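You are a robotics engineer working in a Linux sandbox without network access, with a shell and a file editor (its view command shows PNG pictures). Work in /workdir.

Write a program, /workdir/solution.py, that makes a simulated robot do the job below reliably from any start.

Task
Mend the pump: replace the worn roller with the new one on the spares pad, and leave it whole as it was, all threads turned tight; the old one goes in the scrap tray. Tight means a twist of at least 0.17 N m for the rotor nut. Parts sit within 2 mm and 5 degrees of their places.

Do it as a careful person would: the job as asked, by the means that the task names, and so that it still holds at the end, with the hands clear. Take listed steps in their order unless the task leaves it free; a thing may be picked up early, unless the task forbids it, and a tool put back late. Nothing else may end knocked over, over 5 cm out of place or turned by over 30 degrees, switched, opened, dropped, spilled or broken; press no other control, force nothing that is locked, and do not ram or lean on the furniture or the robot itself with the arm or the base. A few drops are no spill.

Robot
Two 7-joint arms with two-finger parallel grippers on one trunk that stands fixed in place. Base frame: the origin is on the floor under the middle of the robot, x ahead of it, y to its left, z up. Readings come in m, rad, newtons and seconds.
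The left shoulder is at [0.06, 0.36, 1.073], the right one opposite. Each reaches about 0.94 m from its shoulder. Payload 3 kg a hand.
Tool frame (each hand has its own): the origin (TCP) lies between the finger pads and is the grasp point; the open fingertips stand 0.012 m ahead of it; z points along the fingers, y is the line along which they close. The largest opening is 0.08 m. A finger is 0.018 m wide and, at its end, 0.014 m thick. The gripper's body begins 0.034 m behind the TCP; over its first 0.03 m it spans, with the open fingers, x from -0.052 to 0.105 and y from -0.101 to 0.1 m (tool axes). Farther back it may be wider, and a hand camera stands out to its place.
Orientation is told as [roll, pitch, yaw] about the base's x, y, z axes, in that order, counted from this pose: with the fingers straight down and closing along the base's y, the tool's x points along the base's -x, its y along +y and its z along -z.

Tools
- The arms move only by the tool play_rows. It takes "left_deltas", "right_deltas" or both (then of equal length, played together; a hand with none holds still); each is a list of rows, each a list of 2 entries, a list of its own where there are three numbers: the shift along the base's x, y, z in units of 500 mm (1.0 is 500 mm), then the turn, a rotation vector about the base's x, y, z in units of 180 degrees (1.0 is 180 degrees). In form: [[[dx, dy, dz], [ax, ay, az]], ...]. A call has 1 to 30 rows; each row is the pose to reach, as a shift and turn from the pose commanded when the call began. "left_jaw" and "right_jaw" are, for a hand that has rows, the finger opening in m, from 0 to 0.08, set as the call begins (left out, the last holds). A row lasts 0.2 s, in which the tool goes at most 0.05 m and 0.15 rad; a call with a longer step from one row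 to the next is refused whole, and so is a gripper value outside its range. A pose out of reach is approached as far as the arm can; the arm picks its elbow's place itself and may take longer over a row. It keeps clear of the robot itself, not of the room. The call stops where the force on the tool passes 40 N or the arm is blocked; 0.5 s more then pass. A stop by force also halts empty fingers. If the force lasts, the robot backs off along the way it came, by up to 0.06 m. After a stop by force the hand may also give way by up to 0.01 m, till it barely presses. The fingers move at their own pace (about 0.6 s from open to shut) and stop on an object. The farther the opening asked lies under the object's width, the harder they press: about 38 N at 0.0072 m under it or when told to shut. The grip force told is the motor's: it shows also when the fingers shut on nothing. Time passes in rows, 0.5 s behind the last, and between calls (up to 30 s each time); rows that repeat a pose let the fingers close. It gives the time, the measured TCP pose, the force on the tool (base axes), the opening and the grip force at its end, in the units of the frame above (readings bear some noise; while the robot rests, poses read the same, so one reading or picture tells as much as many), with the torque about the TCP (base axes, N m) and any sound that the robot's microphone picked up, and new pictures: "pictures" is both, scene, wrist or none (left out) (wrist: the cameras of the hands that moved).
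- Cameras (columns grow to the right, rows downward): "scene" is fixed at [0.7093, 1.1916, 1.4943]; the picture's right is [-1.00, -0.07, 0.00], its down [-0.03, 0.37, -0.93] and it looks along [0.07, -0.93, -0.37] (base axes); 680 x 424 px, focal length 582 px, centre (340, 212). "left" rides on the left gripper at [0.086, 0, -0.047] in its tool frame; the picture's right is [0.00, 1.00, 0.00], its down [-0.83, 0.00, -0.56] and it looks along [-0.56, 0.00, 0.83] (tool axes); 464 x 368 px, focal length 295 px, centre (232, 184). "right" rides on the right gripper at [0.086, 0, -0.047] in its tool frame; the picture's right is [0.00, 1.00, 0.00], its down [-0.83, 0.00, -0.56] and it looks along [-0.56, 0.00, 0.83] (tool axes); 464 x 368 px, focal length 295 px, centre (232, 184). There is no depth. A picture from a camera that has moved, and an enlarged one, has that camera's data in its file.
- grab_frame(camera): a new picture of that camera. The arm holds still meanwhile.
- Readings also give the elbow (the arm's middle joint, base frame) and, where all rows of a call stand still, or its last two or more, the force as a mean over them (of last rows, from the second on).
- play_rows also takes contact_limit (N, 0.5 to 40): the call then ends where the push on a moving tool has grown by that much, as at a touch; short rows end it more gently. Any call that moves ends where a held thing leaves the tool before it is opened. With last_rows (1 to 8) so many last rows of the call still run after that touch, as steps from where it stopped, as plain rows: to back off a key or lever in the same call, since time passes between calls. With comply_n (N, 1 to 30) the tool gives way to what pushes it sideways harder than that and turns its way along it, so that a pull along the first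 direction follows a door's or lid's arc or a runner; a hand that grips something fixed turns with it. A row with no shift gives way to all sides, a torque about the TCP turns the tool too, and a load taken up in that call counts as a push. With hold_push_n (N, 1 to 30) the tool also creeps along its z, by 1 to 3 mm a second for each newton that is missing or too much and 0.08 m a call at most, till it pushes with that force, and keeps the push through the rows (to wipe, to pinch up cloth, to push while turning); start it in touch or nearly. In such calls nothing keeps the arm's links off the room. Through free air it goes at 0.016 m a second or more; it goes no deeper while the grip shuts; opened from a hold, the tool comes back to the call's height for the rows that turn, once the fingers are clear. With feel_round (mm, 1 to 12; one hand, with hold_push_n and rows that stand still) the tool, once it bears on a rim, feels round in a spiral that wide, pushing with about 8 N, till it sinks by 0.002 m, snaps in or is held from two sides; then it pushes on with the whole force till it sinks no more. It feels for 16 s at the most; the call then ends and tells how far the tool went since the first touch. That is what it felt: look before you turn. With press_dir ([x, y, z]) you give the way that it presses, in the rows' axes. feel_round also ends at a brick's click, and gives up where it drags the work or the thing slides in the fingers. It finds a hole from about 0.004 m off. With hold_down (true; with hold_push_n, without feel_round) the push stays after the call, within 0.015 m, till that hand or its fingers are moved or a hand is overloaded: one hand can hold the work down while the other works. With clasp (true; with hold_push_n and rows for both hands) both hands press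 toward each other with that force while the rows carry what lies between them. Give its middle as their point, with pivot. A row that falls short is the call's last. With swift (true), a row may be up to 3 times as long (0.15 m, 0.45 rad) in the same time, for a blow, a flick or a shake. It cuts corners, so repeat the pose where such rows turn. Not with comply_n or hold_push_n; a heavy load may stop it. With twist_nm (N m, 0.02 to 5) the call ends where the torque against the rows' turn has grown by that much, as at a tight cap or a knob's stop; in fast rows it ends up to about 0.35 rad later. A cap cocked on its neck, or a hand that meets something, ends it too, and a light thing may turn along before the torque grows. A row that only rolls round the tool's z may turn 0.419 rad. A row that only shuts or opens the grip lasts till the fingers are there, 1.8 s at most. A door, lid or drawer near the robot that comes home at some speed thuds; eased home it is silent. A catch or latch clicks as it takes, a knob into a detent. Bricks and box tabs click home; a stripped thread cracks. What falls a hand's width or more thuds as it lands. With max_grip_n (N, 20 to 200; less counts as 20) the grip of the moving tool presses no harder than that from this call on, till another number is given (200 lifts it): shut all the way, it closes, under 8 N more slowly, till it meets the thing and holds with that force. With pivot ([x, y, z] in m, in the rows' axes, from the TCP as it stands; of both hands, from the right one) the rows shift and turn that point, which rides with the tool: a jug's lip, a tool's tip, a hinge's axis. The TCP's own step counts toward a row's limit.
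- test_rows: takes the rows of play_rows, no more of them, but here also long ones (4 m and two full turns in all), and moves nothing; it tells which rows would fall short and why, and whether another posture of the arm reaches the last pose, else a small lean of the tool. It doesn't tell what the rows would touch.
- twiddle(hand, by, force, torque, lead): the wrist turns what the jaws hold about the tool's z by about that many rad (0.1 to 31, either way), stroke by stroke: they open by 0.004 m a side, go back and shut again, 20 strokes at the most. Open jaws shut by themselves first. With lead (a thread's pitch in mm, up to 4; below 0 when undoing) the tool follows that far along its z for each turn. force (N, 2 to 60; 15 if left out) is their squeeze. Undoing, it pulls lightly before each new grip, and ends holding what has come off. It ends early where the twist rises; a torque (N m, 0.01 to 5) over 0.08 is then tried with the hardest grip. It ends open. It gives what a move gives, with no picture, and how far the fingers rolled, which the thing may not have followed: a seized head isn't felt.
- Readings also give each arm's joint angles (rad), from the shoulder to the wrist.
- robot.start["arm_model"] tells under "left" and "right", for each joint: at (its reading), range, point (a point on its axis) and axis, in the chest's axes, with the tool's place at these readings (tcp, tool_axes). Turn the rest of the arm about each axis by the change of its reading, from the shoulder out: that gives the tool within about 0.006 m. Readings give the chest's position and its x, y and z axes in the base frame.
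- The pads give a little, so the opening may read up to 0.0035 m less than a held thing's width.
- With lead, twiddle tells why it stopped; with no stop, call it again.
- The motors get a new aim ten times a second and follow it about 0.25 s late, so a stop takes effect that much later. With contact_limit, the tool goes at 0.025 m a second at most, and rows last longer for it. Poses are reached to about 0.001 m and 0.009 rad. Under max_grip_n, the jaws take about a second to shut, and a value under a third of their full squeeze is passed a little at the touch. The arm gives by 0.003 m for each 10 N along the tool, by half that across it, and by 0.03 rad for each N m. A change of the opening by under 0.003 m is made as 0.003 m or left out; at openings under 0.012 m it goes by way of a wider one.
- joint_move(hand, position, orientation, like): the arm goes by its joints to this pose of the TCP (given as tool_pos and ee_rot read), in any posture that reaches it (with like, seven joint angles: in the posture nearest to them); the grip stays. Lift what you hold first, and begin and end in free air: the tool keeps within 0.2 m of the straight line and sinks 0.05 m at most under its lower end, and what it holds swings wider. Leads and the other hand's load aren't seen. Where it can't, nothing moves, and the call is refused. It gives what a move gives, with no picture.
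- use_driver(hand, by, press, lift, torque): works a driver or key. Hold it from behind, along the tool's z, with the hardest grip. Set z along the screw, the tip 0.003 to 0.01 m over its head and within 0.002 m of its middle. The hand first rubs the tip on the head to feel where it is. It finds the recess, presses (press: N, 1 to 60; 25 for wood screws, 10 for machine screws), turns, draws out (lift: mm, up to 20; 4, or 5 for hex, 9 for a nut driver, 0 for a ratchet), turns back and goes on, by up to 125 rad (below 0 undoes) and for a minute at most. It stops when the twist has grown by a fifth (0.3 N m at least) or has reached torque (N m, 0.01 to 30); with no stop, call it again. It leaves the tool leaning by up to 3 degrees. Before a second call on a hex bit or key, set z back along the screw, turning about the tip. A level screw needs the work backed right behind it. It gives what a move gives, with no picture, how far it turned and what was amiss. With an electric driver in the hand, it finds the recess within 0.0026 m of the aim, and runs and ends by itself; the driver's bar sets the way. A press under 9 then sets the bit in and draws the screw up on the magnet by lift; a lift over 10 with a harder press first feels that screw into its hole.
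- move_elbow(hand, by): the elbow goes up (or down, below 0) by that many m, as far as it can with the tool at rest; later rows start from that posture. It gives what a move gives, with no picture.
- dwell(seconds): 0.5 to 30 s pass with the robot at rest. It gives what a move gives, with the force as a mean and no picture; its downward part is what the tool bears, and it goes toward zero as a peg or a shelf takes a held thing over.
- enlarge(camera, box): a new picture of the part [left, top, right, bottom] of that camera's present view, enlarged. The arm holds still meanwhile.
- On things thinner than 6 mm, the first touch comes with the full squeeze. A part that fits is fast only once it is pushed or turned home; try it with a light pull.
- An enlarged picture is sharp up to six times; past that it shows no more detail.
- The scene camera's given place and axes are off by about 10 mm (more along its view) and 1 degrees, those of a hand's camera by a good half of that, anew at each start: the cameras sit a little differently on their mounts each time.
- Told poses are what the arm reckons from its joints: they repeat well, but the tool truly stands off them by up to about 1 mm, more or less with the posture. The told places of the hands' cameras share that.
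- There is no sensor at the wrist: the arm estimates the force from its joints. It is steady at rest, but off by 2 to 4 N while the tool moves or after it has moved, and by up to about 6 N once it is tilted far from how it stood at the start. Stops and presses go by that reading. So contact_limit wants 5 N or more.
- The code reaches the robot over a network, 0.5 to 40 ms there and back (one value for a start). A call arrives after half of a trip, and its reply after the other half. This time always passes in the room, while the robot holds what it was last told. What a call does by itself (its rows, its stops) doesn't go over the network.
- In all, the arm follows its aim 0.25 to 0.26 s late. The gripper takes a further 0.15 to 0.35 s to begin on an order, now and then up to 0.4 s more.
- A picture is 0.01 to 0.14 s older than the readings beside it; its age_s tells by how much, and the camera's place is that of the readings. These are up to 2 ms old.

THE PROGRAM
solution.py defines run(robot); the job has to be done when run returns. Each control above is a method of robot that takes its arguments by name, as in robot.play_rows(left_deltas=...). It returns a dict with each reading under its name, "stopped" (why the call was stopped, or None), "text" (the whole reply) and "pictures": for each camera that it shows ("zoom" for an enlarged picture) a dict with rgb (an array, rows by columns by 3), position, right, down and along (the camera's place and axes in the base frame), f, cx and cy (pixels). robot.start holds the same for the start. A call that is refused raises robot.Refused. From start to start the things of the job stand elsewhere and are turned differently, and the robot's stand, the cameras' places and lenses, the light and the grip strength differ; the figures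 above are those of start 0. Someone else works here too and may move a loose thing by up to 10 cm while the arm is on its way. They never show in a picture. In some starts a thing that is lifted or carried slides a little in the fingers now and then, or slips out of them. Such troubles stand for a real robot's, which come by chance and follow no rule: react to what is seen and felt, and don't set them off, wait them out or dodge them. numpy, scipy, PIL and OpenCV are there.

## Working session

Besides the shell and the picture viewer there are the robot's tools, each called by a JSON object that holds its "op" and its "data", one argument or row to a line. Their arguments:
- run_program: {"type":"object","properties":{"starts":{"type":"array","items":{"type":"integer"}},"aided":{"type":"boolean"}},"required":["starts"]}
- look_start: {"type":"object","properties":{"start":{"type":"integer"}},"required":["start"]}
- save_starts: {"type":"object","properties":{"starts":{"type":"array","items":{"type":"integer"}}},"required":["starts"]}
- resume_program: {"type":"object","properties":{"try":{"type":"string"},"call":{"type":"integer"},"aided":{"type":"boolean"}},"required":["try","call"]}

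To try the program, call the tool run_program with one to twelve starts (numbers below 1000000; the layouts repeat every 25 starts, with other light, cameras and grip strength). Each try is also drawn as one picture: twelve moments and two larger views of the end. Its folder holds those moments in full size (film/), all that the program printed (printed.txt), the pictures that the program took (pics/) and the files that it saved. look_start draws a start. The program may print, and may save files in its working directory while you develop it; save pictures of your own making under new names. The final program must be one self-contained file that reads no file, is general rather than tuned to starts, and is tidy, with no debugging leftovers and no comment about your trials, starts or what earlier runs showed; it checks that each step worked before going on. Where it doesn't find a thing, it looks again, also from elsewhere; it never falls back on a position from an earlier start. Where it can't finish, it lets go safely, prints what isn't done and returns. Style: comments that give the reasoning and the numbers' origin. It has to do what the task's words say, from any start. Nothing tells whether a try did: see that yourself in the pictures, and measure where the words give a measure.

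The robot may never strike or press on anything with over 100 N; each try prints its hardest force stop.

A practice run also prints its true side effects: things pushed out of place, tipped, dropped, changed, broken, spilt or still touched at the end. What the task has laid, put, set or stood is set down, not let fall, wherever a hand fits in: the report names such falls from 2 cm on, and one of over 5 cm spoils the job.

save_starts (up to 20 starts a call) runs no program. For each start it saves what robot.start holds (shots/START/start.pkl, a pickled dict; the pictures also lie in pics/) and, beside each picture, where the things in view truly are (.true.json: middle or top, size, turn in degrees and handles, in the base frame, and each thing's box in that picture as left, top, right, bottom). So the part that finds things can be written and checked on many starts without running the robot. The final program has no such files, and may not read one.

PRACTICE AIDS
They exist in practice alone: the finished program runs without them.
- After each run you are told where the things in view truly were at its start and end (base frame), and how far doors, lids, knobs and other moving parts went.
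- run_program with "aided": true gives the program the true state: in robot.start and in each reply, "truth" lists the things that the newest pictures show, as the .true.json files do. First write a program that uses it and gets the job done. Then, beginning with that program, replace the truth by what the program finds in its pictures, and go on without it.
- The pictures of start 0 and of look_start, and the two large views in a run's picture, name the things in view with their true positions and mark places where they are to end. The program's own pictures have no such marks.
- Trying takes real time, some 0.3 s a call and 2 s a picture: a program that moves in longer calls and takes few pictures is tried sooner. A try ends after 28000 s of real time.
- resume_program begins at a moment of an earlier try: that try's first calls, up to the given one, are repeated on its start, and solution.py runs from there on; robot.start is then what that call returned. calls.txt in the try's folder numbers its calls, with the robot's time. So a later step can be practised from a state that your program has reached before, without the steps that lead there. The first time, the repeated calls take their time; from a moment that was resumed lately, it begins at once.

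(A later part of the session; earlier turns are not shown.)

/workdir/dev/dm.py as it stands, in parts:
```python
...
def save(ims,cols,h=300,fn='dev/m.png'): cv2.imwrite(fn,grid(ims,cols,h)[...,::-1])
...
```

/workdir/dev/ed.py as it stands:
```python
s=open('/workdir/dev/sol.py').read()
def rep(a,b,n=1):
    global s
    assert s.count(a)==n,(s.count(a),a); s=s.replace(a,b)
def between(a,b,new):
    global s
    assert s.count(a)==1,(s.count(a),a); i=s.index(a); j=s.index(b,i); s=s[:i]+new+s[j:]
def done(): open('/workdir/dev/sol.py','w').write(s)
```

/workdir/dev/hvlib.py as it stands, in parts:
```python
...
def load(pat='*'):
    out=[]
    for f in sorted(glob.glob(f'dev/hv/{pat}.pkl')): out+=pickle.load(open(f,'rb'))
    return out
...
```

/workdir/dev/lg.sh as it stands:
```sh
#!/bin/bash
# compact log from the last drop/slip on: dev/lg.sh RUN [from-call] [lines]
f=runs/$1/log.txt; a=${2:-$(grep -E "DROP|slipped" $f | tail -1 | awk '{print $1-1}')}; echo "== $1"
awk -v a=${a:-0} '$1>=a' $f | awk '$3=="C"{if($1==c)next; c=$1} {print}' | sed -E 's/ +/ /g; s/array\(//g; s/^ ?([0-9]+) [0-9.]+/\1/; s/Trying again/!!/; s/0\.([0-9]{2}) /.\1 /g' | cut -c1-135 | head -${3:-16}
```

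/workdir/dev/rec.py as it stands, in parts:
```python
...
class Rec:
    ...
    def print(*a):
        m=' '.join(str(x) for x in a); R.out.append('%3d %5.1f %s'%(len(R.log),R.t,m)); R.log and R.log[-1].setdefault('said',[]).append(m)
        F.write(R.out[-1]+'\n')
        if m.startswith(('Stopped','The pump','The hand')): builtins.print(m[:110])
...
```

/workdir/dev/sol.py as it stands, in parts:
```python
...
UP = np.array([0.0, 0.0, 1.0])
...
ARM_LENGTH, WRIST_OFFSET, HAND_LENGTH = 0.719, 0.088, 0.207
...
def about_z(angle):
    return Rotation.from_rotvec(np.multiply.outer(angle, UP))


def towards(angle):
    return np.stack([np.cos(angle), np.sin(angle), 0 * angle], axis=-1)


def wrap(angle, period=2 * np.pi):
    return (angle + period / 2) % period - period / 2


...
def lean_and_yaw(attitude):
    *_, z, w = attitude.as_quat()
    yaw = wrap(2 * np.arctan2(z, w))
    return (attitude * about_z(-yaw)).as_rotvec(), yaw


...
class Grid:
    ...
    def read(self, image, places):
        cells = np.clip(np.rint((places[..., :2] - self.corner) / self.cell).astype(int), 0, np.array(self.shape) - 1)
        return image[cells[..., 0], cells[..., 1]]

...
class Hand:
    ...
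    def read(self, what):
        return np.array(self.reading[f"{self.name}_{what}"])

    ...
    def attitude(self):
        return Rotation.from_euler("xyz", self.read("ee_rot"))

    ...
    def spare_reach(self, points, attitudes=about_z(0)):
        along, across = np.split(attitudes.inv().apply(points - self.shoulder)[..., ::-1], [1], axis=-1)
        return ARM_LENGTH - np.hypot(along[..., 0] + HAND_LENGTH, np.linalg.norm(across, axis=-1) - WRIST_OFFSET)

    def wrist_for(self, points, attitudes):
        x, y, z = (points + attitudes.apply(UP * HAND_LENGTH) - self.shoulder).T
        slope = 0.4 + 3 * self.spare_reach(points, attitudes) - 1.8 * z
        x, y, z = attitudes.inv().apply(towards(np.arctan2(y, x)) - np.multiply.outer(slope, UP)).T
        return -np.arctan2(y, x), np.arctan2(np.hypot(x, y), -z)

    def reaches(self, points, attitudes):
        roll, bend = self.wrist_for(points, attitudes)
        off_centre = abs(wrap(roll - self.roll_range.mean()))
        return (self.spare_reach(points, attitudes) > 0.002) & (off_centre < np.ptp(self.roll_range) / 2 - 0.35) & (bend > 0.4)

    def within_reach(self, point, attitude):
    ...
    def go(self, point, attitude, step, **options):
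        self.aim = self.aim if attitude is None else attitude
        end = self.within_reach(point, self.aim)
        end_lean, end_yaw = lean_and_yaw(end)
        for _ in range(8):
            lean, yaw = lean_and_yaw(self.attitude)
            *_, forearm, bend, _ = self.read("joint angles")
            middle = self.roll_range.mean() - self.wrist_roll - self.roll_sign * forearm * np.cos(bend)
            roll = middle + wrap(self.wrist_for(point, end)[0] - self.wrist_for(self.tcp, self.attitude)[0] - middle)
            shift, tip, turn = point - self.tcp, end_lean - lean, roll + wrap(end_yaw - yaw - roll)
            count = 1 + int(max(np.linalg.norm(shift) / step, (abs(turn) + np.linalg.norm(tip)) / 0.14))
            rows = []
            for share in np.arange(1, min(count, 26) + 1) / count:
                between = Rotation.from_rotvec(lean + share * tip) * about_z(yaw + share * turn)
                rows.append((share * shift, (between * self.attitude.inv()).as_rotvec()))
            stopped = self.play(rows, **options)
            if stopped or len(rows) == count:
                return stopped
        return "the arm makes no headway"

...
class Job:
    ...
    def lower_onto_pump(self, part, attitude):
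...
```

```bash
cd /workdir; sed -n 900,1400p dev/sol.py
```

```text
    def likely_poses(self, part, views):
        level, spin, pivot = about_z(part.yaw), THIRD / 2 * part.keyed, part.rims[..., 2].mean() * UP
        guesses = [(level, 0), (level, 0.55)]
        if part not in (self.guard, self.rotor):
            guesses += [(Rotation.from_euler("ZY", (heading, 1.4)), 0.45) for heading in np.arange(4) * np.pi / 4]
        for attitude, tilt in guesses:
            start = part.place + part.attitude.apply(pivot) - attitude.apply(pivot)
            *_, place, attitude = fit(views, part, start, attitude, (0.016, 0.016, 0.016, tilt, tilt, spin))
            twins = [(place, attitude), (place + 2 * attitude.apply(pivot), attitude * FLIP)]
            twins = [fit(views, part, *pose, (0.004, 0.004, 0.004, tilt / 3, tilt / 3, spin / 4))
                     for pose in twins[:2 if part in (self.nut, self.plate) else 1]]
            *_, place, attitude = max(twins, key=lambda twin: twin.evidence)
            self.last_log.append("/".join(f"{100 * t.match:.0f}:{t.evidence:.0f}" for t in twins))  #DEV
            if attitude.apply(UP)[2] > 0.99:
                place, attitude = place + attitude.apply(pivot) - pivot, about_z(lean_and_yaw(attitude)[1])
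            yield max(twin.match for twin in twins) - 0.06 * (tilt > 0), place, attitude

    def recognise(self, part, views):
        heights = self.heights(part)
        support = self.grid.swell(heights * self.table, part.radius + 0.004)
        best = MATCH + 0.05, None, None
        self.last_log = []  #DEV
        for match, place, attitude in self.likely_poses(part, views):
            middle = place + attitude.apply(UP) * part.height / 2
            foot = middle[2] - part.half_height(attitude.apply(UP)) - self.bench
            sunk = (place + attitude.apply(part.rims[:, 0, :3]))[:, 2].min() < self.bench - 0.007
            match -= 0.3 * (sunk or foot > self.grid.read(support, middle) + 0.006)
            if match > best[0]:
                floor = self.grid.read(heights, middle)
                stands = abs(attitude.apply(UP)[2]) > 0.99 and abs(floor - foot) < 0.006
                best = match, middle + UP * (floor - foot) * stands, attitude
            if best[0] > 0.72:
                break
        match, middle, attitude = best
        print(f"E {part.name}", *self.last_log, middle is not None and (np.round(middle, 4), np.round(attitude.apply(UP), 2)))  #DEV
        if middle is None:
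            return False
        if part is self.new:
            if np.linalg.norm(self.rotor.middle + self.rotor.attitude.apply(PINS[1:]) - middle, axis=1).min() < 0.015:
                return False
        if part in (self.worn, self.new) and attitude.apply(UP) @ (2 * UP + self.hand.shoulder - middle) < 0:
            attitude = attitude * FLIP
        part.put(middle, attitude)
        return True

    def candidates(self, part, views, earlier):
        grid = Grid(self.origin + (0.03, 0, 0), (0.5, 1.0), 0.0015)
        places = grid.places()
        spare = np.max([hand.spare_reach(np.insert(places, 2, self.bench + 0.1, axis=2).reshape(-1, 3)) for hand in self.hands], axis=0)
        allowed = self.grid.read(self.grid.room(self.table) < 0.04, places) & (spare.reshape(grid.shape) > -0.1)
        feet = self.bench + np.array([0, 0.015, 0.03, 0.05, 0.063, 0.08, 0.095, 0.11])
        scores = [likeness(views, grid, part, foot) for foot in feet]
        if part is self.new:
            for other in self.parts[:-1]:
                allowed &= distance(places, other.middle) > other.radius + 0.005
            allowed &= distance(places[:, :, None], self.rotor.place + self.rotor.attitude.apply(PINS[1:])).min(axis=2) > 0.012
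        if earlier and part is self.new:
            feet = np.r_[feet, self.bench, self.bench + 0.05]
            scores += [2 * novelty(earlier, grid, foot + part.radius) for foot in feet[-2:]]
        floor = self.bench + self.grid.read(self.grid.swell(self.heights(part) * self.table, part.radius), places)
        scores = np.array([score * (allowed & (score > 0.2) & (foot < floor + 0.02)) for score, foot in zip(scores, feet)])
        if part is self.lost and not earlier:
            scores /= 1 + distance(places, part.place) / 0.2
        found = []
        while len(found) < 5 and scores.any():
            found.append(np.r_[grid.peak(scores.max(axis=0)), feet[scores.max(axis=(1, 2)).argmax()]])
            print(f"C {part.name} {np.round(found[-1], 3)} {scores.max():.2f}")  #DEV
            scores[:, distance(places, found[-1]) < 0.025] = 0
        return found

    def search(self, part):
        self.lost, last = part, part.place
        views = [self.look_from(self.at(last - (0.05, 0, 0), 0.3), yaw) for yaw in (-1, 0, 1)]
        earlier, tried = {}, []
        for hand in (None, *sorted(self.hands, key=lambda hand: hand.side * (self.origin[1] - last[1]))):
            if hand:
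                earlier.update(zip(self.look_round(hand), self.first_views[hand]))
            for place in self.candidates(part, views + list(earlier), earlier) + [self.seat_of(part), last]:
                if all(np.linalg.norm(place - other) > 0.012 for other in tried):
                    tried.append(place)
                    part.place, part.attitude = place, about_z(part.yaw)
                    self.choose_hand(place)
                    if self.examine(part):
                        self.lost = None
                        return
        part.place = last
        raise Stuck(f"the {part.name} is not to be found")

    def measure_pump(self, true_up=True):
        hand = self.hand
        top = next((part for part in (self.guard, self.nut, self.plate) if part in self.fitted), self.rotor)
        yaw, places = wrap(self.rotor.yaw, THIRD), []
        for turn in [np.pi] * (true_up and not hand.trued) + [0]:
            self.travel(self.view_point(top), about_z(yaw + turn), jaw=0.08)
            if not self.measure(top, 0.014):
                if not self.examine(top):
                    self.search(top)
                self.place_pump(top.place, (top if top.keyed else self.rotor).yaw)
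                raise Mishap("the pump is not quite where it was")
            places.append(top.place)
        if len(places) == 2:
            error = (hand.whole_attitude * hand.attitude.inv()).apply(places[0] - places[1]) / 2
            print("true", np.round(error * 1000, 2))  #DEV
            hand.camera.mount[:3] += hand.whole_view.told_axes.inv().apply(error)
            hand.trued = True
        self.place_pump(np.mean(places, axis=0), (top if top.keyed else self.rotor).yaw)
        self.pump_hand = hand

    # ------------------------------------------------------------ handling parts

    def gauge(self, part, doubt=0.012, force=10):
        hand, top = self.hand, part.place + UP * (part.height + FINGERTIP)
        self.travel(top + UP * doubt, hand.aim, jaw=0.012)
        if hand.feel_to(top - UP * doubt):
            hand.press(force)
        level = hand.tcp[2] - FINGERTIP
        print(f"G {part.name} {level:.4f} {hand.reading.get('heard')}")  #DEV
        hand.move(top + UP * doubt)
        return level

    def close_on(self, part, opening=0.0):
        hand = self.hand
        hand.set_jaws(opening)
        if not (part.width - 0.004 < hand.read("finger_gap") < part.width + 0.003 and hand.read("finger_force") > 5):
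            print("gap", hand.read("finger_gap"), hand.read("finger_force"))  #DEV
            self.release(part)
            raise Mishap(f"the fingers missed the {part.name}")

    def release(self, part):
        self.hand.holding = None
        self.hand.set_jaws(part.width + JAW_MARGIN)

    def pick(self, part):
        if part not in self.fitted:
            if self.hand.spare_reach(part.place + UP * part.grip_height) < -0.02:
                self.choose_hand(part.place)
            if part is self.lost or not self.examine(part):
                self.search(part)
        hand = self.hand
        if part is self.nut and distance(part.place, self.rotor.place) < 0.004:
            return self.unscrew()
        if part in self.fitted:
            point, attitude = part.place + UP * part.grip_height, about_z(wrap(self.rotor.yaw, np.pi))
        else:
            point, attitude = self.plan_grip(part)
        back, offset = attitude.apply(UP), point - part.place
        self.travel(point + back * STAND_OFF, attitude, jaw=part.width + JAW_MARGIN)
        if not self.measure(part, 0.005) and np.linalg.norm(part.middle - self.missed_at) > 0.003:
            self.missed_at = part.middle
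            raise Mishap(f"the {part.name} is no longer where it was")
        point = part.place + offset
        hand.settle(point + back * (FINGERTIP + 0.011))
        if hand.feel_to(point, force=10) and np.linalg.norm(hand.tcp - point) > 0.003:
            raise Bumped(f"the fingers met something at the {part.name}")
        self.close_on(part)
        self.take(part, point)

    def take(self, part, point):
        hand = self.hand
        hand.holding = part
        self.grip = Grip(hand.aim.inv().apply(part.middle - point), hand.aim.inv() * part.attitude)
        if part is self.stray:
            self.stray = None
        if part in self.fitted:
            self.fitted.remove(part)
            hand.move(self.at(hand.tcp, part.entry + 0.004 + part.grip_height))
        self.rise()

    def set_down(self, part, spots):
        spot, attitude = self.plan_rest(part, spots)
        hand, resting = self.hand, attitude * self.grip.attitude
        middle = spot + UP * part.half_height(resting.apply(UP))
        point = middle - attitude.apply(self.grip.middle)
        self.travel(point + UP * 0.018, attitude)
        hand.feel_to(point - UP * 0.008)
        if hand.tcp[2] > point[2] + 0.013:
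            raise Bumped(f"the {part.name} did not come to rest where it should")
        if resting.apply(UP)[2] > 0.9:
            middle, resting = spot + UP * part.height / 2, about_z(lean_and_yaw(resting)[1])
        part.put(middle, resting)
        part.spot = None
        self.release(part)
        self.rise()

    def hand_over(self, part):
        giver, taker = sorted(self.hands, key=lambda hand: hand is not self.hand)
        meeting, facing = self.at((self.rotor.place[0] - 0.15, 0), 0.32), Rotation.from_euler("x", -giver.side * np.pi / 2)
        giver.move(np.r_[giver.tcp[:2], meeting[2]])
        giver.move(meeting, facing)
        giver.settle(meeting)
        middle, attitude = meeting + facing.apply(self.grip.middle), facing * self.grip.attitude
        axis = attitude.apply(UP)
        point = middle + axis * (part.grip_height - part.height / 2)
        crosswise = Rotation.from_euler("ZYZ", (np.arctan2(axis[1], axis[0]), np.pi / 2, np.pi))
        taker.move(point + axis * 0.07, crosswise, jaw=part.diameter + JAW_MARGIN)
        taker.settle(point + axis * 0.025)
        taker.feel_to(point, force=10)
        self.hand, giver.holding = taker, None
        part.put(middle, attitude)
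        self.take(part, point)
        try:
            taker.set_jaws(0)
        finally:
            giver.set_jaws(0.08)
            giver.move(meeting - axis * 0.06)
            self.withdraw(giver)

    def park(self, part):
        if part.face_down:
            self.hand_over(part)
        self.set_down(part, self.plan_parking(part))

    def twist_in_hand(self, part):
        hand, attitude = self.hand, self.hand.attitude * self.grip.attitude
        place = hand.tcp - UP * part.grip_height
        match, _, _, fitted = fit([hand.look_at(place, 0.05)], part, place, attitude, (0.004, 0.004, 0.007, 0, 0, 0.2))
        print(f"H {np.degrees(lean_and_yaw(attitude.inv() * fitted)[1]):.1f} {np.round((_ - place) * 1000, 1)} q{match:.2f}")  #DEV
        return wrap(lean_and_yaw(fitted if match >= MATCH else attitude)[1] - hand.yaw)

    def lower_onto_pump(self, part, attitude):
        hand, seated = self.hand, self.seat_of(part) + UP * (part.height / 2 - self.grip.middle[2])
        above = seated + UP * (part.entry + self.bench - self.seat_of(part)[2] + 0.01)
        self.travel(above, attitude)
        if part.keyed:
            attitude = about_z(hand.yaw + wrap(self.rotor.yaw - self.twist_in_hand(part) - hand.yaw, THIRD))
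        hand.settle(above, attitude)
        for _ in range(3):
            if not hand.feel_to(seated - UP * 0.006):
                raise Mishap(f"the {part.name} met nothing at its seat")
            touched = hand.tcp[2]
            if part is not self.nut or touched > seated[2] + 0.003:
                hand.press(12)
            print(f"L {part.name} {(touched - seated[2]) * 1000:.1f} {(hand.tcp[2] - seated[2]) * 1000:.1f}")  #DEV
            if hand.tcp[2] < seated[2] + 0.002 or hand.tcp[2] > touched - 0.001:
                break
        if hand.tcp[2] > seated[2] + 0.01 and part is self.new:
            hand.press(12, feel_round=3)
            print("FEEL", hand.reading["stopped"], hand.tcp - seated)  #DEV
        if hand.tcp[2] > seated[2] + 0.01:
            raise Mishap(f"the {part.name} stopped {(hand.tcp[2] - seated[2]) * 1000:.0f} mm short of its seat")

    def let_go_on_pump(self, part):
        self.release(part)
        self.fitted.append(part)
        self.place_pump(self.rotor.place, self.rotor.yaw)

    def check_seated(self, part):
        hand = self.hand
        proud = self.gauge(part, force=30 if part is self.guard else 10) - self.bench - part.seat - part.height
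        if part is self.guard:
            fault = abs(proud) > (0.0018 if "snap" in hand.heard else 0.0005)
        else:
            fault = abs(proud) > 0.0018
        if part is self.new and not fault:
            self.measure_pump()
            fault = not self.measure(part, 0.004) or distance(part.place, self.seat_of(part)) > 0.003
        if fault:
            self.fitted.remove(part)
            self.stray, part.place = part, part.place + UP * proud
            raise Mishap(f"the {part.name} is not home on its seat")

    # ------------------------------------------------------------ the nut's thread

    def comes_free(self):
        start = self.hand.tcp[2]
        self.hand.shift(0.003, 2)
        free = self.hand.tcp[2] - start > 0.0015
        print(f"pull {(self.hand.tcp[2] - start) * 1000:.1f} {self.hand.read('wrist_force')[2]}")  #DEV
        self.hand.shift(-0.003, 2)
        return free

    def grip_nut(self, roll, opening=0.0):
        hand, nut = self.hand, self.nut
        nut.place, nut.attitude = self.seat_of(nut), about_z(0)
        point = nut.place + UP * nut.grip_height
        if np.linalg.norm(hand.tcp - point) > 0.008:
            self.travel(point + UP * (FINGERTIP + 0.008), about_z(0), jaw=nut.width + JAW_MARGIN)
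            hand.move(point, contact_limit=10)
        hand.roll(roll - hand.wrist_roll, 0)
        hand.settle(point)
        self.close_on(nut, opening)
        return point

    def unscrew(self):
        low, high = self.hand.roll_range + (0.2, -0.2)
        for _ in range(2 * THREAD_TURNS + 3):
            point = self.grip_nut(low)
            turns = min((high - low) / (2 * np.pi), self.engaged)
            self.hand.roll(high - low, turns * PITCH)
            self.engaged -= turns
            if self.engaged <= 0 and self.comes_free():
                return self.take(self.nut, point)
            self.release(self.nut)
        raise Stuck("the rotor nut does not come off")

    def start_thread(self):
        hand, nut = self.hand, self.nut
        low, high = hand.roll_range + (0.2, -0.2)
        self.engaged = 0
        self.travel(self.at(self.rotor.place, 0.16), about_z(0))
        self.lower_onto_pump(nut, about_z(hand.yaw + high - hand.wrist_roll))
        hand.shift(-0.001)
        turns = (high - low) / (2 * np.pi)
        hand.roll(low - high, -turns * PITCH)
        if self.comes_free():
            raise Mishap("the rotor nut did not take the thread")
        self.engaged = turns
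        self.let_go_on_pump(nut)

    def tighten(self):
        hand, nut = self.hand, self.nut
        low, high = hand.roll_range + (0.2, -0.2)
        while self.engaged < THREAD_TURNS - 0.6:
            turns = min((high - low) / (2 * np.pi), THREAD_TURNS - 0.5 - self.engaged)
            self.grip_nut(high, nut.width - 0.004)
            hand.roll(-2 * np.pi * turns, -turns * PITCH)
            self.release(nut)
            self.engaged += turns
        resisted = False
        for _ in range(8):
            self.grip_nut(high - 0.8)
            hand.roll(-2.8, 0, step=0.1)
            self.release(nut)
            self.close_on(nut)
            stopped = hand.roll(-0.7, 0, step=0.05, twist_nm=0.25)
            print(f"T {0:.2f} {stopped[:60]} f{hand.read('finger_force')} {hand.read('torque')[2]}")  #DEV
            self.release(nut)
            self.engaged = THREAD_TURNS
            if resisted and stopped:
                return
            resisted = bool(stopped)
        raise Mishap("the rotor nut does not come tight")

    # ------------------------------------------------------------ the steps

    def take_off(self, part):
        if part in self.fitted:
            self.choose_hand(self.rotor.place, self.pump_hands())
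            self.measure_pump()
            self.pick(part)
            self.park(part)

    def spot_worn_roller(self):
        view, grid = self.look_from(self.at(self.rotor.place - (0.03, 0, 0), 0.2)), Grid(self.rotor.place, (0.16, 0.16), 0.001)
        wear = grid.read(likeness([view], grid, self.worn, self.worn.place[2]), self.rotor.place + self.rotor.attitude.apply(PINS))
        print("W", np.round(wear, 2))  #DEV
        self.place_pump(self.rotor.place, self.rotor.yaw + THIRD * wear.argmax())

    def scrap_worn(self):
        worn = self.worn
        self.find_tray()
        if worn in self.fitted:
            self.choose_hand(self.tray_middle(), self.pump_hands())
            self.measure_pump()
            self.spot_worn_roller()
        self.pick(worn)
        self.set_down(worn, self.tray_middle()[None])
        self.find_tray()
        if not (self.examine(worn) and self.grid.read(self.grid.room(~self.tray), worn.middle) > 0.008):
            raise Mishap("the worn roller is not in the scrap tray")

    def put_on(self, part):
        if part not in self.fitted:
            self.choose_hand(part.place, self.pump_hands())
            self.measure_pump()
            self.pick(part)
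            if not (self.grip.straight and self.hand is self.pump_hand):
                raise Mishap(f"the {part.name} has to be set down and taken squarely")
            self.hand.heard = ""
            if part is self.nut:
                self.start_thread()
            else:
                yaw = wrap(self.rotor.yaw, np.pi)
                if not part.tumbles:
                    yaw = wrap(self.rotor.yaw, THIRD) - lean_and_yaw(self.grip.attitude)[1]
                    if not self.hand.reaches(self.seat_of(part) + UP * part.grip_height, about_z(yaw)):
                        yaw = wrap(yaw, THIRD)
                self.lower_onto_pump(part, about_z(yaw))
                self.let_go_on_pump(part)
        if part is self.nut:
            self.tighten()
        self.check_seated(part)

    def drag_clear(self, part):
        room = self.grid.room((self.heights(part) > part.middle[2] - self.bench) | ~self.table)
        way = max(0.04 * towards(YAWS), key=lambda way: self.grid.read(room, part.middle + np.outer((0.2, 0.5, 1), way)).sum())
        yaws, pitches = pairings(YAWS, np.radians(np.arange(-40, 41, 10)))
        attitudes = Rotation.from_euler("ZY", np.c_[yaws, pitches])
        points = np.r_[part.middle[:2], part.top] + FINGERTIP * attitudes.apply(UP)
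        best = self.best_pose(part, points, attitudes, abs(pitches) + 0.02 * abs(yaws), width=0.002)
        self.travel(points[best] + UP * 0.015, attitudes[best], jaw=0.012)
        self.hand.feel_to(points[best] - UP * 0.015)
        self.hand.go(self.hand.tcp + way, None, 0.004, hold_push_n=7)
        self.rise()
        part.place = part.place + way * 0.7

    def recover(self, mishap):
        hand = self.hand
        if isinstance(mishap, Bumped):
            self.bumps.append((hand.tcp, hand.attitude))
        if isinstance(mishap, Slipped):
            self.stray = self.lost = part = hand.holding
            self.release(part)
            part.place, part.attitude = self.at(hand.tcp, 0), about_z(0 if part.face_down else part.yaw)
        self.rise()
        if isinstance(mishap, Crowded) and not hand.holding:
            self.drag_clear(mishap.part)
        if self.stray and not self.hand.holding:
            self.pick(self.stray)
        if self.hand.holding:
            self.park(self.hand.holding)

    def attempt(self, step, *arguments):
        mishap = None
        for _ in range(12):
            try:
                if mishap:
                    self.recover(mishap)
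                return step(*arguments)
            except Mishap as error:
                print(f"Trying again: {error}.")
                mishap = error
        raise Stuck(str(mishap))

    def stand_clear(self):
        hand = self.hand or self.hands[0]
        try:
            if hand.holding:
                hand.go(self.at(hand.tcp, 0), None, 0.005, contact_limit=7)
                self.release(hand.holding)
            self.withdraw(hand)
        except (Mishap, self.robot.Refused) as reason:
            hand.holding = None
            print(f"The hand could not be drawn back: {reason}.")

    def steps(self):
        return [("find the pump and the things round it", self.survey),
                ("take the guard off", self.take_off, self.guard),
                ("undo the rotor nut", self.take_off, self.nut),
                ("take the rotor plate off", self.take_off, self.plate),
                ("put the worn roller in the scrap tray", self.scrap_worn),
                ("fit the new roller", self.put_on, self.new),
                ("refit the rotor plate", self.put_on, self.plate),
                ("refit and tighten the rotor nut", self.put_on, self.nut),
                ("refit the guard", self.put_on, self.guard)]


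def run(robot):
    job = Job(robot)
    robot.job = job  #DEV
    steps = job.steps()
    try:
        while steps:
            robot.tag = steps[0][0]  #DEV
            job.attempt(*steps[0][1:])
            steps.pop(0)
        print("The pump is mended.")
    except (Stuck, robot.Refused) as reason:
        print(f"Stopped: {reason}. Not done: {'; '.join(step[0] for step in steps)}.")
    job.stand_clear()
```

```bash
cd /workdir; dev/lg.sh 038_start216 245 120
```

```text
== 038_start216
246 M rotor plate [0.7031 .02 0.9611] d[ 0.2 -0. ] yaw -0.000 q0.81
250 E rotor nut 80:23/49:16 ([0.7496, 0.1988, 0.8771]), [0., 0., 1.]))
250 true [0.749, 0.199, 0.877] tilt 0 yaw 157.0 ok
250 P rotor nut [.75 0.199 0.884] [50. 0. 0.] cost .30 0.30
253 M rotor nut [0.743 0.2052 0.8701] d[-6.7 6.4] yaw -0.567 q0.00
253 !!: the rotor nut is no longer where it was.
256 M rotor plate [0.7037 0.0205 0.9611] d[0.5 0.5] yaw 0.004 q0.80
260 E rotor nut 0:1/0:-0 0:3/0:2 0:3/0:3 0:3/0:2 0:2/0:2 0:3/0:3 False
260 true [0.707, 0.126, 0.877] tilt 0 yaw 156.0 REJECTED
267 C rotor nut [0.706 0.126 .87 ] 0.43
271 E rotor nut 55:21/37:16 57:21/46:17 36:12/46:14 60:22/34:16 58:21/37:17 53:22/42:17 ([0.7079, 0.1258, 0.8771]), [0., 0., 1.]))
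271 true [0.707, 0.126, 0.877] tilt 0 yaw 156.0 ok
271 P rotor nut [0.708 0.127 0.884] [-90. -10. 0.] cost .79 0.89
274 M rotor nut [0.7076 0.1247 0.8701] d[-0.3 -1.1] yaw -0.567 q0.80
280 !!: the rotor nut has to be set down and taken squarely.
280 P rotor nut [0.664 0.207 0.887] [10. 0. 0.] cost .26 0.26
280 P rotor nut [0.663 0.208 0.887] [-20. -10. 0.] cost .01 0.01
287 M rotor plate [0.7029 0.0198 0.9611] d[-0.7 -0.7] yaw -0.007 q0.82
291 E rotor nut 79:23/47:18 ([0.6624, 0.2075, 0.8801]), [0., 0., 1.]))
291 true [0.662, 0.208, 0.88] tilt 0 yaw -134.0 ok
291 P rotor nut [0.662 0.207 0.887] [10. 0. 0.] cost .28 0.28
294 M rotor nut [0.6621 0.2075 0.8731] d[-0.4 0. ] yaw 0.654 q0.90
300 !!: the rotor nut slipped out of the fingers.
308 C rotor nut [0.687 0.158 .87 ] 0.39
312 E rotor nut 49:17/61:23 58:20/70:28 78:28/65:20 ([0.6892, 0.1578, 0.8799]), [ 0. , 0.17, -0.98]))
312 true [0.688, 0.158, 0.879] tilt 171 yaw 148.0 ok
312 P rotor nut [0.689 0.166 0.889] [88. 40. 0.] cost 3.09 3.09
316 M rotor nut [0.6885 0.1568 0.8868] d[-0.7 0.2] yaw 3.124 q0.58
321 gap 0.0 25.4
322 !!: the fingers missed the rotor nut.
327 E rotor nut 64:22/78:28 ([0.684 , 0.1408, 0.8771]), [ 0., 0., -1.]))
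327 P rotor nut [0.684 0.149 0.886] [88. 45. -0.] cost 3.17 3.17
331 M rotor nut [0.684 0.1406 0.8841] d[ 0. -0.2] yaw 3.124 q0.71
337 P rotor nut [0.664 0.207 0.887] [10. 0. 0.] cost .26 0.26
337 P rotor nut [0.671 0.211 0.895] [-150. -40. 0.] cost 1.77 1.97
345 M rotor plate [0.7031 0.0207 0.9611] d[0.1 0.9] yaw 0.002 q0.80
349 E rotor nut 37:11/41:14 35:14/33:16 34:15/40:14 68:16/70:18 41:16/43:14 31:14/27:11 ([0.6666, 0.2087, 0.8855]), [-0.84, -0.53, -0.1
349 true [0.666, 0.208, 0.885] tilt 90 yaw -59.0 ok
349 P rotor nut [0.663 0.208 0.893] [ 35. -22. -8.] cost 1.97 1.97
352 M rotor nut [0.6717 0.2123 0.8864] d[-0.8 -0.1] yaw -2.607 q0.55
357 !!: the rotor nut has to be set down and taken squarely.
357 P rotor nut [0.648 0.207 0.887] [0. 0. 0.] cost .26 0.26
357 P rotor nut [0.643 0.213 0.889] [130. 55. 0.] cost .74 0.74
361 !!: the rotor nut did not come to rest where it should.
362 !!: stopped in row 5 (left hand): the force on the tool passed its limit at 40 N (the readings are from after the stop); the comman
370 !!: the arm makes no headway.
370 P rotor nut [0.648 0.207 0.887] [0. 0. 0.] cost .26 0.26
370 P rotor nut [0.643 0.213 0.889] [130. 55. 0.] cost .74 0.74
378 !!: the arm makes no headway.
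378 P rotor nut [0.648 0.207 0.887] [0. 0. 0.] cost .26 0.26
378 P rotor nut [0.643 0.213 0.889] [130. 55. 0.] cost .74 0.74
386 !!: the arm makes no headway.
386 P rotor nut [0.648 0.207 0.887] [0. 0. 0.] cost .26 0.26
386 P rotor nut [0.643 0.213 0.889] [130. 55. 0.] cost .74 0.74
394 !!: the arm makes no headway.
394 P rotor nut [0.648 0.207 0.887] [0. 0. 0.] cost .26 0.26
394 P rotor nut [0.643 0.213 0.889] [130. 55. 0.] cost .74 0.74
402 !!: the arm makes no headway.
402 Stopped: the arm makes no headway. Not done: refit and tighten the rotor nut; refit the guard.
999 rss 443 MB
```

```bash
cd /workdir; python3 dev/calls.py 038_start216 352 380; cat dev/calls.py; ls tries/038_start216 2>/dev/null || ls
```

```text
352 enlarge ['M rotor nut [0.6717 0.2123 0.8864] d[-0.8 -0.1] yaw -2.607 q0.55']
353 629.9 l [0.6532, 0.2048, 0.9149] [-0.148, -0.393, 0.606] F [0, 4, -1] Tz 0.06 g 0.0347 0 [12]  
354 630.6 l [0.6538, 0.2055, 0.9142] [-0.149, -0.393, 0.604] F [1, 3, -1] Tz 0.07 g 0.0347 0 [12]  
355 634.3 l [0.6622, 0.208, 0.8928] [-0.141, -0.386, 0.602] F [-1, 3, -1] Tz -0.03 g 0.0347 0 [10]  
356 635.6 l [0.6624, 0.2082, 0.8929] [-0.134, -0.386, 0.6] F [-2, 3, -1] Tz -0.03 g 0.0236 37 [0.0]  
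357 637.5 l [0.6627, 0.208, 1.0251] [-0.145, -0.388, 0.6] F [0, 3, -1] Tz -0.13 g 0.0236 38 []  
358 642.1 l [0.6426, 0.2128, 1.0245] [0.003, 0.955, 2.272] F [1, 1, -1] Tz -0.22 g 0.0236 37 []  
359 648.0 l [0.6428, 0.2121, 0.9562] [0.585, -0.806, -1.614] F [0, 4, -1] Tz 0.02 g 0.0236 37 [12]  
360 655.1 l [0.6429, 0.2133, 0.9071] [0.0, 0.96, 2.271] F [2, 3, -2] Tz -0.13 g 0.0236 37 [12]  
361 657.0 l [0.6448, 0.2132, 0.9058] [0.719, 0.693, -3.077] F [2, 2, -2] Tz -0.11 g 0.0236 37 [7] d): the force on the tool changed by as much as w 
362 658.5 l [0.647, 0.215, 0.9217] [0.881, 0.363, -2.714] F [2, 1, 0] Tz -0.12 g 0.0236 37 [] d): the force on the tool passed its limit at 40  
363 664.3 l [0.6472, 0.2142, 0.9913] [-0.951, -0.057, 0.67] F [1, 0, -2] Tz -0.19 g 0.0236 36 []  
364 670.0 l [0.6467, 0.2159, 1.0166] [0.907, 0.379, -2.721] F [1, 2, -3] Tz -0.11 g 0.0236 37 []  
365 675.8 l [0.6467, 0.2153, 1.0224] [-0.958, -0.063, 0.658] F [1, 2, -1] Tz 0.03 g 0.0236 37 []  
366 681.5 l [0.6472, 0.2149, 1.023] [0.908, 0.384, -2.726] F [1, 2, -2] Tz 0.02 g 0.0236 37 []  
367 687.2 l [0.6469, 0.2145, 1.0243] [-0.96, -0.063, 0.655] F [2, 2, -1] Tz -0.13 g 0.0236 37 []  
368 692.9 l [0.6472, 0.2152, 1.0243] [0.9, 0.375, -2.728] F [2, 2, -2] Tz -0.22 g 0.0236 37 []  
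369 698.6 l [0.6469, 0.2155, 1.0241] [-0.951, -0.061, 0.649] F [1, 2, -2] Tz -0.19 g 0.0236 37 []  
370 704.3 l [0.6474, 0.2153, 1.0246] [0.897, 0.381, -2.73] F [0, 2, -2] Tz -0.07 g 0.0236 38 []  
371 710.7 l [0.6475, 0.2146, 1.0561] [-0.955, -0.056, 0.661] F [1, 1, -2] Tz -0.17 g 0.0236 37 []  
372 716.4 l [0.6469, 0.2154, 1.0659] [0.907, 0.384, -2.725] F [2, 2, -1] Tz -0.15 g 0.0236 37 []  
373 722.2 l [0.6464, 0.2152, 1.0695] [-0.962, -0.065, 0.66] F [2, 1, -1] Tz -0.14 g 0.0236 37 []  
374 727.9 l [0.6483, 0.2154, 1.0697] [0.906, 0.386, -2.728] F [1, 2, -3] Tz -0.04 g 0.0236 37 []  
375 733.6 l [0.6475, 0.2145, 1.0703] [-0.96, -0.061, 0.652] F [3, 2, -1] Tz -0.21 g 0.0236 37 []  
376 739.3 l [0.6468, 0.2151, 1.0701] [0.901, 0.377, -2.73] F [1, 3, -2] Tz -0.15 g 0.0236 36 []  
377 745.0 l [0.6479, 0.2159, 1.0705] [-0.955, -0.058, 0.653] F [2, 3, 0] Tz -0.14 g 0.0236 37 []  
378 750.7 l [0.6474, 0.2157, 1.0692] [0.901, 0.382, -2.729] F [1, 2, -1] Tz 0.03 g 0.0236 37 []  
379 757.2 l [0.6475, 0.2157, 1.0698] [-0.949, -0.065, 0.66] F [2, 3, -2] Tz -0.14 g 0.0236 37 []  
380 762.9 l [0.6471, 0.2156, 1.0699] [0.897, 0.38, -2.726] F [2, 3, -1] Tz -0.29 g 0.0236 37 []  
import pickle,sys,numpy as np
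def show(run,a,b):
    D=pickle.load(open(f'runs/{run}/data.pkl','rb'))
    for i,l in enumerate(D['log']):
        if not a<=i+1<=b: continue
        r=l['rep']; k=l['args']; h='left' if 'left_deltas' in k or k.get('hand')=='left' else 'right'
        if l['call'] in('enlarge','grab_frame'): print(i+1,l['call'],l.get('said','')); continue
        o={x:(round(y,4) if isinstance(y,float) else y) for x,y in k.items() if 'deltas' not in x and y is not None}
        print(i+1,'%.1f'%r['t'],h[0],np.round(r[h+'_tool_pos'],4).tolist(),np.round(r[h+'_ee_rot'],3).tolist(),'F',np.round(r[h+'_wrist_force']).astype(int).tolist(),'Tz',r[h+'_torque'][2],'g',r[h+'_finger_gap'],round(r[h+'_finger_force']),list(o.values()),(r['stopped'] or '')[26:75],r.get('heard',''))
if __name__=='__main__': show(sys.argv[1],int(sys.argv[2]),int(sys.argv[3]))
dev
pics
runs
shots
solution.py
start0
```

```bash
cd /workdir; cat > dev/t_j.py <<'E'
import pickle,sys,numpy as np
D=pickle.load(open(f'runs/{sys.argv[1]}/data.pkl','rb'))
for i,l in enumerate(D['log']):
    if not int(sys.argv[2])<=i+1<=int(sys.argv[3]) or l['call'] in('enlarge','grab_frame'): continue
    r=l['rep']; k=l['args']; h='left' if 'left_deltas' in k or k.get('hand')=='left' else 'right'
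    d=k.get(h+'_deltas')
    print(i+1,np.round(r[h+'_tool_pos'],3).tolist(),np.round(r[h+'_ee_rot'],2).tolist(),'J',np.round(r[h+'_joint angles'],2).tolist(),d and (len(d),np.round(d[-1][1],2).tolist()))
E
python3 dev/t_j.py 038_start216 355 366
```

```text
355 [0.662, 0.208, 0.893] [-0.14, -0.39, 0.6] J [0.33, 0.38, -0.11, 2.17, -0.58, 0.27, 1.35] (16, [0.0, 0.0, 0.0])
356 [0.662, 0.208, 0.893] [-0.13, -0.39, 0.6] J [0.33, 0.38, -0.11, 2.17, -0.58, 0.28, 1.35] (2, [0.0, 0.0, 0.0])
357 [0.663, 0.208, 1.025] [-0.14, -0.39, 0.6] J [0.28, 0.13, -0.02, 2.14, -0.38, 0.53, 1.13] (7, [-0.0, -0.0, -0.0])
358 [0.643, 0.213, 1.024] [0.0, 0.96, 2.27] J [0.05, 0.07, 0.15, 2.27, 1.61, 0.53, 1.09] (19, [-0.46, 0.12, 0.43])
359 [0.643, 0.212, 0.956] [0.58, -0.81, -1.61] J [0.09, 0.2, 0.1, 2.25, 1.8, 0.54, -2.77] (26, [-0.44, 0.53, 0.49])
360 [0.643, 0.213, 0.907] [0.0, 0.96, 2.27] J [-0.92, 0.86, 0.9, 2.29, -0.99, -0.3, -3.35] (20, [0.44, -0.53, -0.49])
361 [0.645, 0.213, 0.906] [0.72, 0.69, -3.08] J [-0.97, 0.89, 0.99, 2.34, -0.72, -0.26, -2.97] (26, [0.45, -0.53, -0.48])
362 [0.647, 0.215, 0.922] [0.88, 0.36, -2.71] J [-1.0, 0.86, 1.07, 2.38, -0.5, -0.23, -2.68] (26, [0.45, -0.54, -0.5])
363 [0.647, 0.214, 0.991] [-0.95, -0.06, 0.67] J [-1.09, 0.64, 1.44, 2.28, 1.25, -0.0, -0.56] (26, [0.46, -0.54, -0.52])
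364 [0.647, 0.216, 1.017] [0.91, 0.38, -2.72] J [-1.24, 0.8, 1.36, 2.4, -0.5, -0.06, -2.61] (26, [-0.46, 0.54, 0.5])
365 [0.647, 0.215, 1.022] [-0.96, -0.06, 0.66] J [-1.18, 0.53, 1.5, 2.3, 1.17, 0.09, -0.42] (26, [0.46, -0.55, -0.5])
366 [0.647, 0.215, 1.023] [0.91, 0.38, -2.73] J [-1.25, 0.8, 1.39, 2.4, -0.44, -0.05, -2.66] (26, [-0.46, 0.55, 0.5])
```

```bash
cd /workdir; cat > dev/t_w.py <<'E'
import pickle,sys,glob,numpy as np
sys.path.insert(0,'dev')
from scipy.spatial.transform import Rotation
import sol
from sol import *
rows=[]
for f in sorted(glob.glob('runs/03[128]_*/data.pkl')):
    D=pickle.load(open(f,'rb'))
    class R: start=D['start']
    hands={n:Hand(R,n) for n in('left','right')}
    for i,l in enumerate(D['log']):
        if l['call']!='play_rows': continue
        k=l['args']; h=hands['left' if 'left_deltas' in k else 'right']; h.reading=l['rep']
        p,A=h.tcp,h.attitude
        x,y,z=p+A.apply(UP*HAND_LENGTH)-h.shoulder
        slope=0.4+3*h.spare_reach(p,A)-1.8*z
        F=Rotation.from_euler('ZY',(np.arctan2(y,x),-np.arctan2(1,slope)))
        a,b,c=(F.inv()*A).as_euler('ZYZ')
        J=h.read('joint angles')
        rows.append((np.arccos(A.apply(UP)[2]),a,b,c,h.roll_sign*J[4],J[5],h.roll_sign*J[6],h.side,J[0],J[2]))
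    del D
r=np.array(rows); np.save('dev/wr.npy',r)
print(hands['left'].roll_sign,hands['left'].roll_range,hands['right'].roll_sign,hands['right'].roll_range)
for name,m in(('straight',r[:,0]<0.05),('lean<0.5',(r[:,0]>=0.05)&(r[:,0]<0.5)),('lean>0.5',r[:,0]>=0.5)):
    q=r[m]; print(name,len(q))
    for n,e in(('j5',wrap(q[:,4]-q[:,1])),('j6',q[:,5]-q[:,2]),('j7',wrap(q[:,6]-q[:,3])),('sum',wrap(q[:,4]+q[:,6]-q[:,1]-q[:,3])),('dif',wrap(-q[:,4]+q[:,6]-q[:,1]-q[:,3]))):
        print('  ',n,np.round(np.percentile(e,[0,1,10,50,90,99,100]),2))
E
python3 dev/t_w.py
```

```text
1.0 [-3.64774  2.07694] -1.0 [-2.07694  3.64774]
straight 11178
   j5 [-0.7  -0.53 -0.4  -0.02  0.15  0.48  0.57]
   j6 [-0.09 -0.08 -0.06 -0.03  0.03  0.35  0.49]
   j7 [-0.47 -0.24 -0.06  0.01  0.15  0.26  0.36]
   sum [-0.36 -0.3  -0.19 -0.01  0.08  0.28  0.35]
   dif [-0.95 -0.71 -0.22  0.04  0.56  0.79  1.07]
lean<0.5 258
   j5 [-0.38 -0.34 -0.25 -0.09  0.07  0.22  0.31]
   j6 [-0.15 -0.13 -0.09  0.01  0.07  0.09  0.09]
   j7 [-0.1  -0.08 -0.03  0.02  0.1   0.17  0.18]
   sum [-0.29 -0.26 -0.16 -0.05  0.05  0.16  0.22]
   dif [-0.39 -0.36 -0.19  0.13  0.46  1.1   1.11]
lean>0.5 116
   j5 [-2.76 -2.43 -1.88 -0.22  0.01  0.26  0.27]
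   j6 [-0.96 -0.92 -0.63 -0.12  0.01  0.12  0.15]
   j7 [-0.34 -0.3  -0.01  0.15  1.5   1.84  2.17]
   sum [-0.6  -0.58 -0.39 -0.03  0.03  0.14  0.2 ]
   dif [-3.07 -2.83 -2.48 -1.22  0.76  2.78  3.14]/workdir/dev/t_w.py:20: RuntimeWarning: invalid value encountered in arccos
  rows.append((np.arccos(A.apply(UP)[2]),a,b,c,h.roll_sign*J[4],J[5],h.roll_sign*J[6],h.side,J[0],J[2]))
```

```bash
cd /workdir; python3 - <<'E'
import numpy as np
r=np.load('dev/wr.npy')
wrap=lambda a:(a+np.pi)%(2*np.pi)-np.pi
for side,(lo,hi) in((1,(-3.648,2.077)),(-1,(-2.077,3.648))):
  for n,m in(('hi',r[:,6]>hi-0.4),('lo',r[:,6]<lo+0.4)):
    q=r[m&(r[:,7]==side)&(np.nan_to_num(r[:,0])<0.05)]
    print(side,n,len(q),np.round(np.percentile(wrap(q[:,6]-q[:,3]),[0,1,10,50,90,99,100]),2))
E
```

```text
1 hi 737 [-0.08 -0.08 -0.07 -0.06 -0.03  0.03  0.04]
1 lo 453 [0.13 0.13 0.14 0.15 0.26 0.35 0.36]
-1 hi 216 [-0.27 -0.26 -0.25 -0.23 -0.18 -0.17 -0.17]
-1 lo 171 [0.   0.02 0.05 0.06 0.07 0.08 0.08]
```

```bash
cd /workdir; python3 - <<'E'
exec(open('/workdir/dev/ed.py').read())
rep('''        x, y, z = attitudes.inv().apply(towards(np.arctan2(y, x)) - np.multiply.outer(slope, UP)).T
        return -np.arctan2(y, x), np.arctan2(np.hypot(x, y), -z)
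''','''        forearm = Rotation.from_euler("ZY", np.stack([np.arctan2(y, x), -np.arctan2(1, slope)], axis=-1))
        twist, bend, roll = (forearm.inv() * attitudes).as_euler("ZYZ").T
        return twist, bend, self.roll_range.mean() + wrap(roll - self.roll_range.mean())
''')
rep('''        roll, bend = self.wrist_for(points, attitudes)
        off_centre = abs(wrap(roll - self.roll_range.mean()))
        return (self.spare_reach(points, attitudes) > 0.002) & (off_centre < np.ptp(self.roll_range) / 2 - 0.35) & (bend > 0.4)
''','''        twist, bend, roll = self.wrist_for(points, attitudes)
        low, high = self.roll_range + (0.35, -0.35)
        return (self.spare_reach(points, attitudes) > 0.002) & (abs(twist) < 1.8) & (bend > 0.4) & (low < roll) & (roll < high)
''')
rep('''        end_lean, end_yaw = lean_and_yaw(end)
        for _ in range(8):
            lean, yaw = lean_and_yaw(self.attitude)
            *_, forearm, bend, _ = self.read("joint angles")
            middle = self.roll_range.mean() - self.wrist_roll - self.roll_sign * forearm * np.cos(bend)
            roll = middle + wrap(self.wrist_for(point, end)[0] - self.wrist_for(self.tcp, self.attitude)[0] - middle)
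            shift, tip, turn = point - self.tcp, end_lean - lean, roll + wrap(end_yaw - yaw - roll)
''','''        end_lean, end_yaw = lean_and_yaw(end)
        twist, _, roll = self.wrist_for(point, end)
        for _ in range(8):
            lean, yaw = lean_and_yaw(self.attitude)
            winding = twist + roll - self.roll_sign * self.read("joint angles")[[4, 6]].sum()
            winding *= (end * self.attitude.inv()).magnitude() > 0.3
            shift, tip, turn = point - self.tcp, end_lean - lean, winding + wrap(end_yaw - yaw - winding)
''')
rep('''        self.lower_onto_pump(nut, about_z(hand.yaw + high - hand.wrist_roll))
''','''        hand.roll(high - hand.wrist_roll, 0)
        self.lower_onto_pump(nut, hand.aim)
''')
done()
E
grep -n "wrist_for\|wound_up" dev/sol.py; cat dev/mk.sh; python3 - <<'E'
import numpy as np
r=np.load('/workdir/dev/wr.npy')
q=r[r[:,0]>0.3]
print(np.round(np.percentile(abs(q[:,1]),[50,90,99,100]),2), np.round(np.percentile(abs(q[:,4]),[50,90,99,100]),2))
import pickle
D=pickle.load(open('/workdir/runs/038_start216/data.pkl','rb'))
print(D['start']['arm_model']['left']['range'],D['start']['arm_model']['right']['range'])
E
```

```text
492:    def wound_up(self):
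500:    def wrist_for(self, points, attitudes):
508:        twist, bend, roll = self.wrist_for(points, attitudes)
535:        twist, _, roll = self.wrist_for(point, end)
659:        if hand.wound_up:
678:        if self.hand.wound_up:
1169:        print(f"pull {(self.hand.tcp[2] - start) * 1000:.1f} {self.hand.read('wrist_force')[2]}")  #DEV
#!/bin/bash
# dev/mk.sh [final | SAB-dict [REPLAY-tuple]]
cd /workdir
if [ "$1" = final ]; then grep -v '#DEV' dev/sol.py > solution.py; else cat dev/sol.py dev/rec.py | sed "s/^SAB=None/SAB=${1:-None}/; s/^REPLAY=None/REPLAY=${2:-None}/" > solution.py; fi
python3 -c "import solution"
[0.66 1.62 1.73 1.76] [0.39 1.2  1.63 1.8 ]
[[-2.86234, 2.86234], [-1.72788, 1.72788], [-2.86234, 2.86234], [0.10472, 3.03687], [-2.86234, 2.86234], [-0.57596, 3.12414], [-3.64774, 2.07694]] [[-2.86234, 2.86234], [-1.72788, 1.72788], [-2.86234, 2.86234], [0.10472, 3.03687], [-2.86234, 2.86234], [-0.57596, 3.12414], [-3.64774, 2.07694]]
```

```bash
cd /workdir; python3 dev/calls.py 038_start216 312 337; ls runs/038_start216 runs/038_start216/pics | head -70
```

```text
312 enlarge ['E rotor nut 49:17/61:23 58:20/70:28 78:28/65:20 (array([0.6892, 0.1578, 0.8799]), array([ 0.  ,  0.17, -0.98]))', '   true [0.688, 0.158, 0.879] tilt 171 yaw 148.0 ok', 'P rotor nut [0.689 0.166 0.889] [88. 40.  0.] cost 3.09 3.09']
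313 542.6 l [0.6896, 0.1847, 1.0232] [-0.347, 0.482, 0.887] F [1, -1, 1] Tz 0.01 g 0.0357 0 [0.035]  
314 544.1 l [0.6908, 0.1906, 1.0206] [0.012, 0.703, 1.546] F [2, -1, 0] Tz 0.08 g 0.0357 0 [0.035]  
315 548.7 l [0.69, 0.1898, 0.9187] [0.002, 0.696, 1.548] F [2, 0, 1] Tz -0.02 g 0.0357 0 [12]  
316 enlarge ['M rotor nut [0.6885 0.1568 0.8868] d[-0.7  0.2] yaw 3.124 q0.58']
317 549.9 l [0.689, 0.18, 0.9064] [0.002, 0.696, 1.538] F [1, -1, 0] Tz 0.15 g 0.0357 0 [12]  
318 550.6 l [0.6899, 0.1809, 0.9066] [0.002, 0.696, 1.548] F [1, -1, 0] Tz 0.12 g 0.0357 0 [12]  
319 551.3 l [0.6893, 0.1801, 0.9067] [0.002, 0.696, 1.546] F [1, -1, 0] Tz 0.12 g 0.0357 0 [12]  
320 555.0 l [0.6882, 0.1662, 0.8896] [0.002, 0.696, 1.538] F [1, 0, 0] Tz 0.22 g 0.0357 0 [10]  
321 556.3 l [0.6882, 0.1662, 0.8896] [0.002, 0.696, 1.538] F [1, 0, 0] Tz 0.21 g 0.0 25 [0.0]  
322 557.6 l [0.6882, 0.1662, 0.8896] [0.002, 0.696, 1.538] F [1, 0, 0] Tz 0.23 g 0.035 0 [0.035]  
323 558.9 l [0.688, 0.1665, 1.0207] [0.004, 0.693, 1.552] F [1, 0, 1] Tz 0.03 g 0.035 0 []  
324 563.2 l [0.6891, 0.1577, 1.0214] [0.006, 0.003, -0.407] F [0, 4, -1] Tz 0.18 g 0.08 0 [0.08]  
325 enlarge 
326 566.1 l [0.6878, 0.1582, 1.0215] [-0.002, -0.001, -1.998] F [0, 2, -1] Tz 0.12 g 0.08 0 [0.08]  
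327 enlarge ['E rotor nut 64:22/78:28 (array([0.684 , 0.1408, 0.8771]), array([ 0.,  0., -1.]))', 'P rotor nut [0.684 0.149 0.886] [88. 45. -0.] cost 3.17 3.17']
328 572.4 l [0.6863, 0.1731, 1.0207] [-0.391, 0.544, 0.86] F [1, 1, 0] Tz 0.09 g 0.0347 0 [0.035]  
329 574.0 l [0.6851, 0.1763, 1.0208] [-0.001, 0.786, 1.532] F [2, 0, 0] Tz 0.06 g 0.0347 0 [0.035]  
330 578.8 l [0.6849, 0.1758, 0.9132] [-0.005, 0.786, 1.527] F [1, 0, 1] Tz 0.16 g 0.0347 0 [12]  
331 enlarge ['M rotor nut [0.684  0.1406 0.8841] d[ 0.  -0.2] yaw 3.124 q0.71']
332 580.0 l [0.6853, 0.165, 0.9019] [-0.007, 0.785, 1.534] F [0, 2, 0] Tz 0.16 g 0.0347 0 [12]  
333 580.7 l [0.6847, 0.166, 0.9019] [0.012, 0.784, 1.548] F [0, 1, 0] Tz 0.15 g 0.0347 0 [12]  
334 581.4 l [0.6853, 0.1653, 0.9019] [-0.007, 0.785, 1.525] F [0, 0, 0] Tz 0.11 g 0.0347 0 [12]  
335 585.1 l [0.6841, 0.1496, 0.8855] [0.003, 0.79, 1.541] F [2, 0, -1] Tz 0.15 g 0.0347 0 [10]  
336 586.4 l [0.6842, 0.1496, 0.8854] [0.003, 0.79, 1.541] F [2, -1, -1] Tz 0.16 g 0.0229 37 [0.0]  
337 588.3 l [0.6835, 0.1494, 1.0251] [-0.005, 0.784, 1.527] F [2, 0, 1] Tz -0.12 g 0.0229 37 []  
runs/038_start216:
calls.txt
data.pkl
film
film.png
live.txt
log.txt
pics
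printed.txt
solution.py

runs/038_start216/pics:
000_left.json
000_left.png
000_right.json
000_right.png
000_scene.json
000_scene.png
004_right.json
004_right.png
008_right.json
008_right.png
013_right.json
013_right.png
017_right.json
017_right.png
019_right.json
019_right.png
022_right.json
022_right.png
024_right.json
024_right.png
026_right.json
026_right.png
031_left.json
031_left.png
035_left.json
035_left.png
040_left.json
040_left.png
044_left.json
044_left.png
046_left.json
046_left.png
049_left.json
049_left.png
051_left.json
051_left.png
053_left.json
053_left.png
056_zoom.json
056_zoom.png
064_zoom.json
064_zoom.png
067_zoom.json
067_zoom.png
069_zoom.json
069_zoom.png
086_zoom.json
086_zoom.png
160_zoom.json
160_zoom.png
163_zoom.json
163_zoom.png
181_right.json
181_right.png
183_right.json
183_right.png
185_zoom.json
185_zoom.png
```

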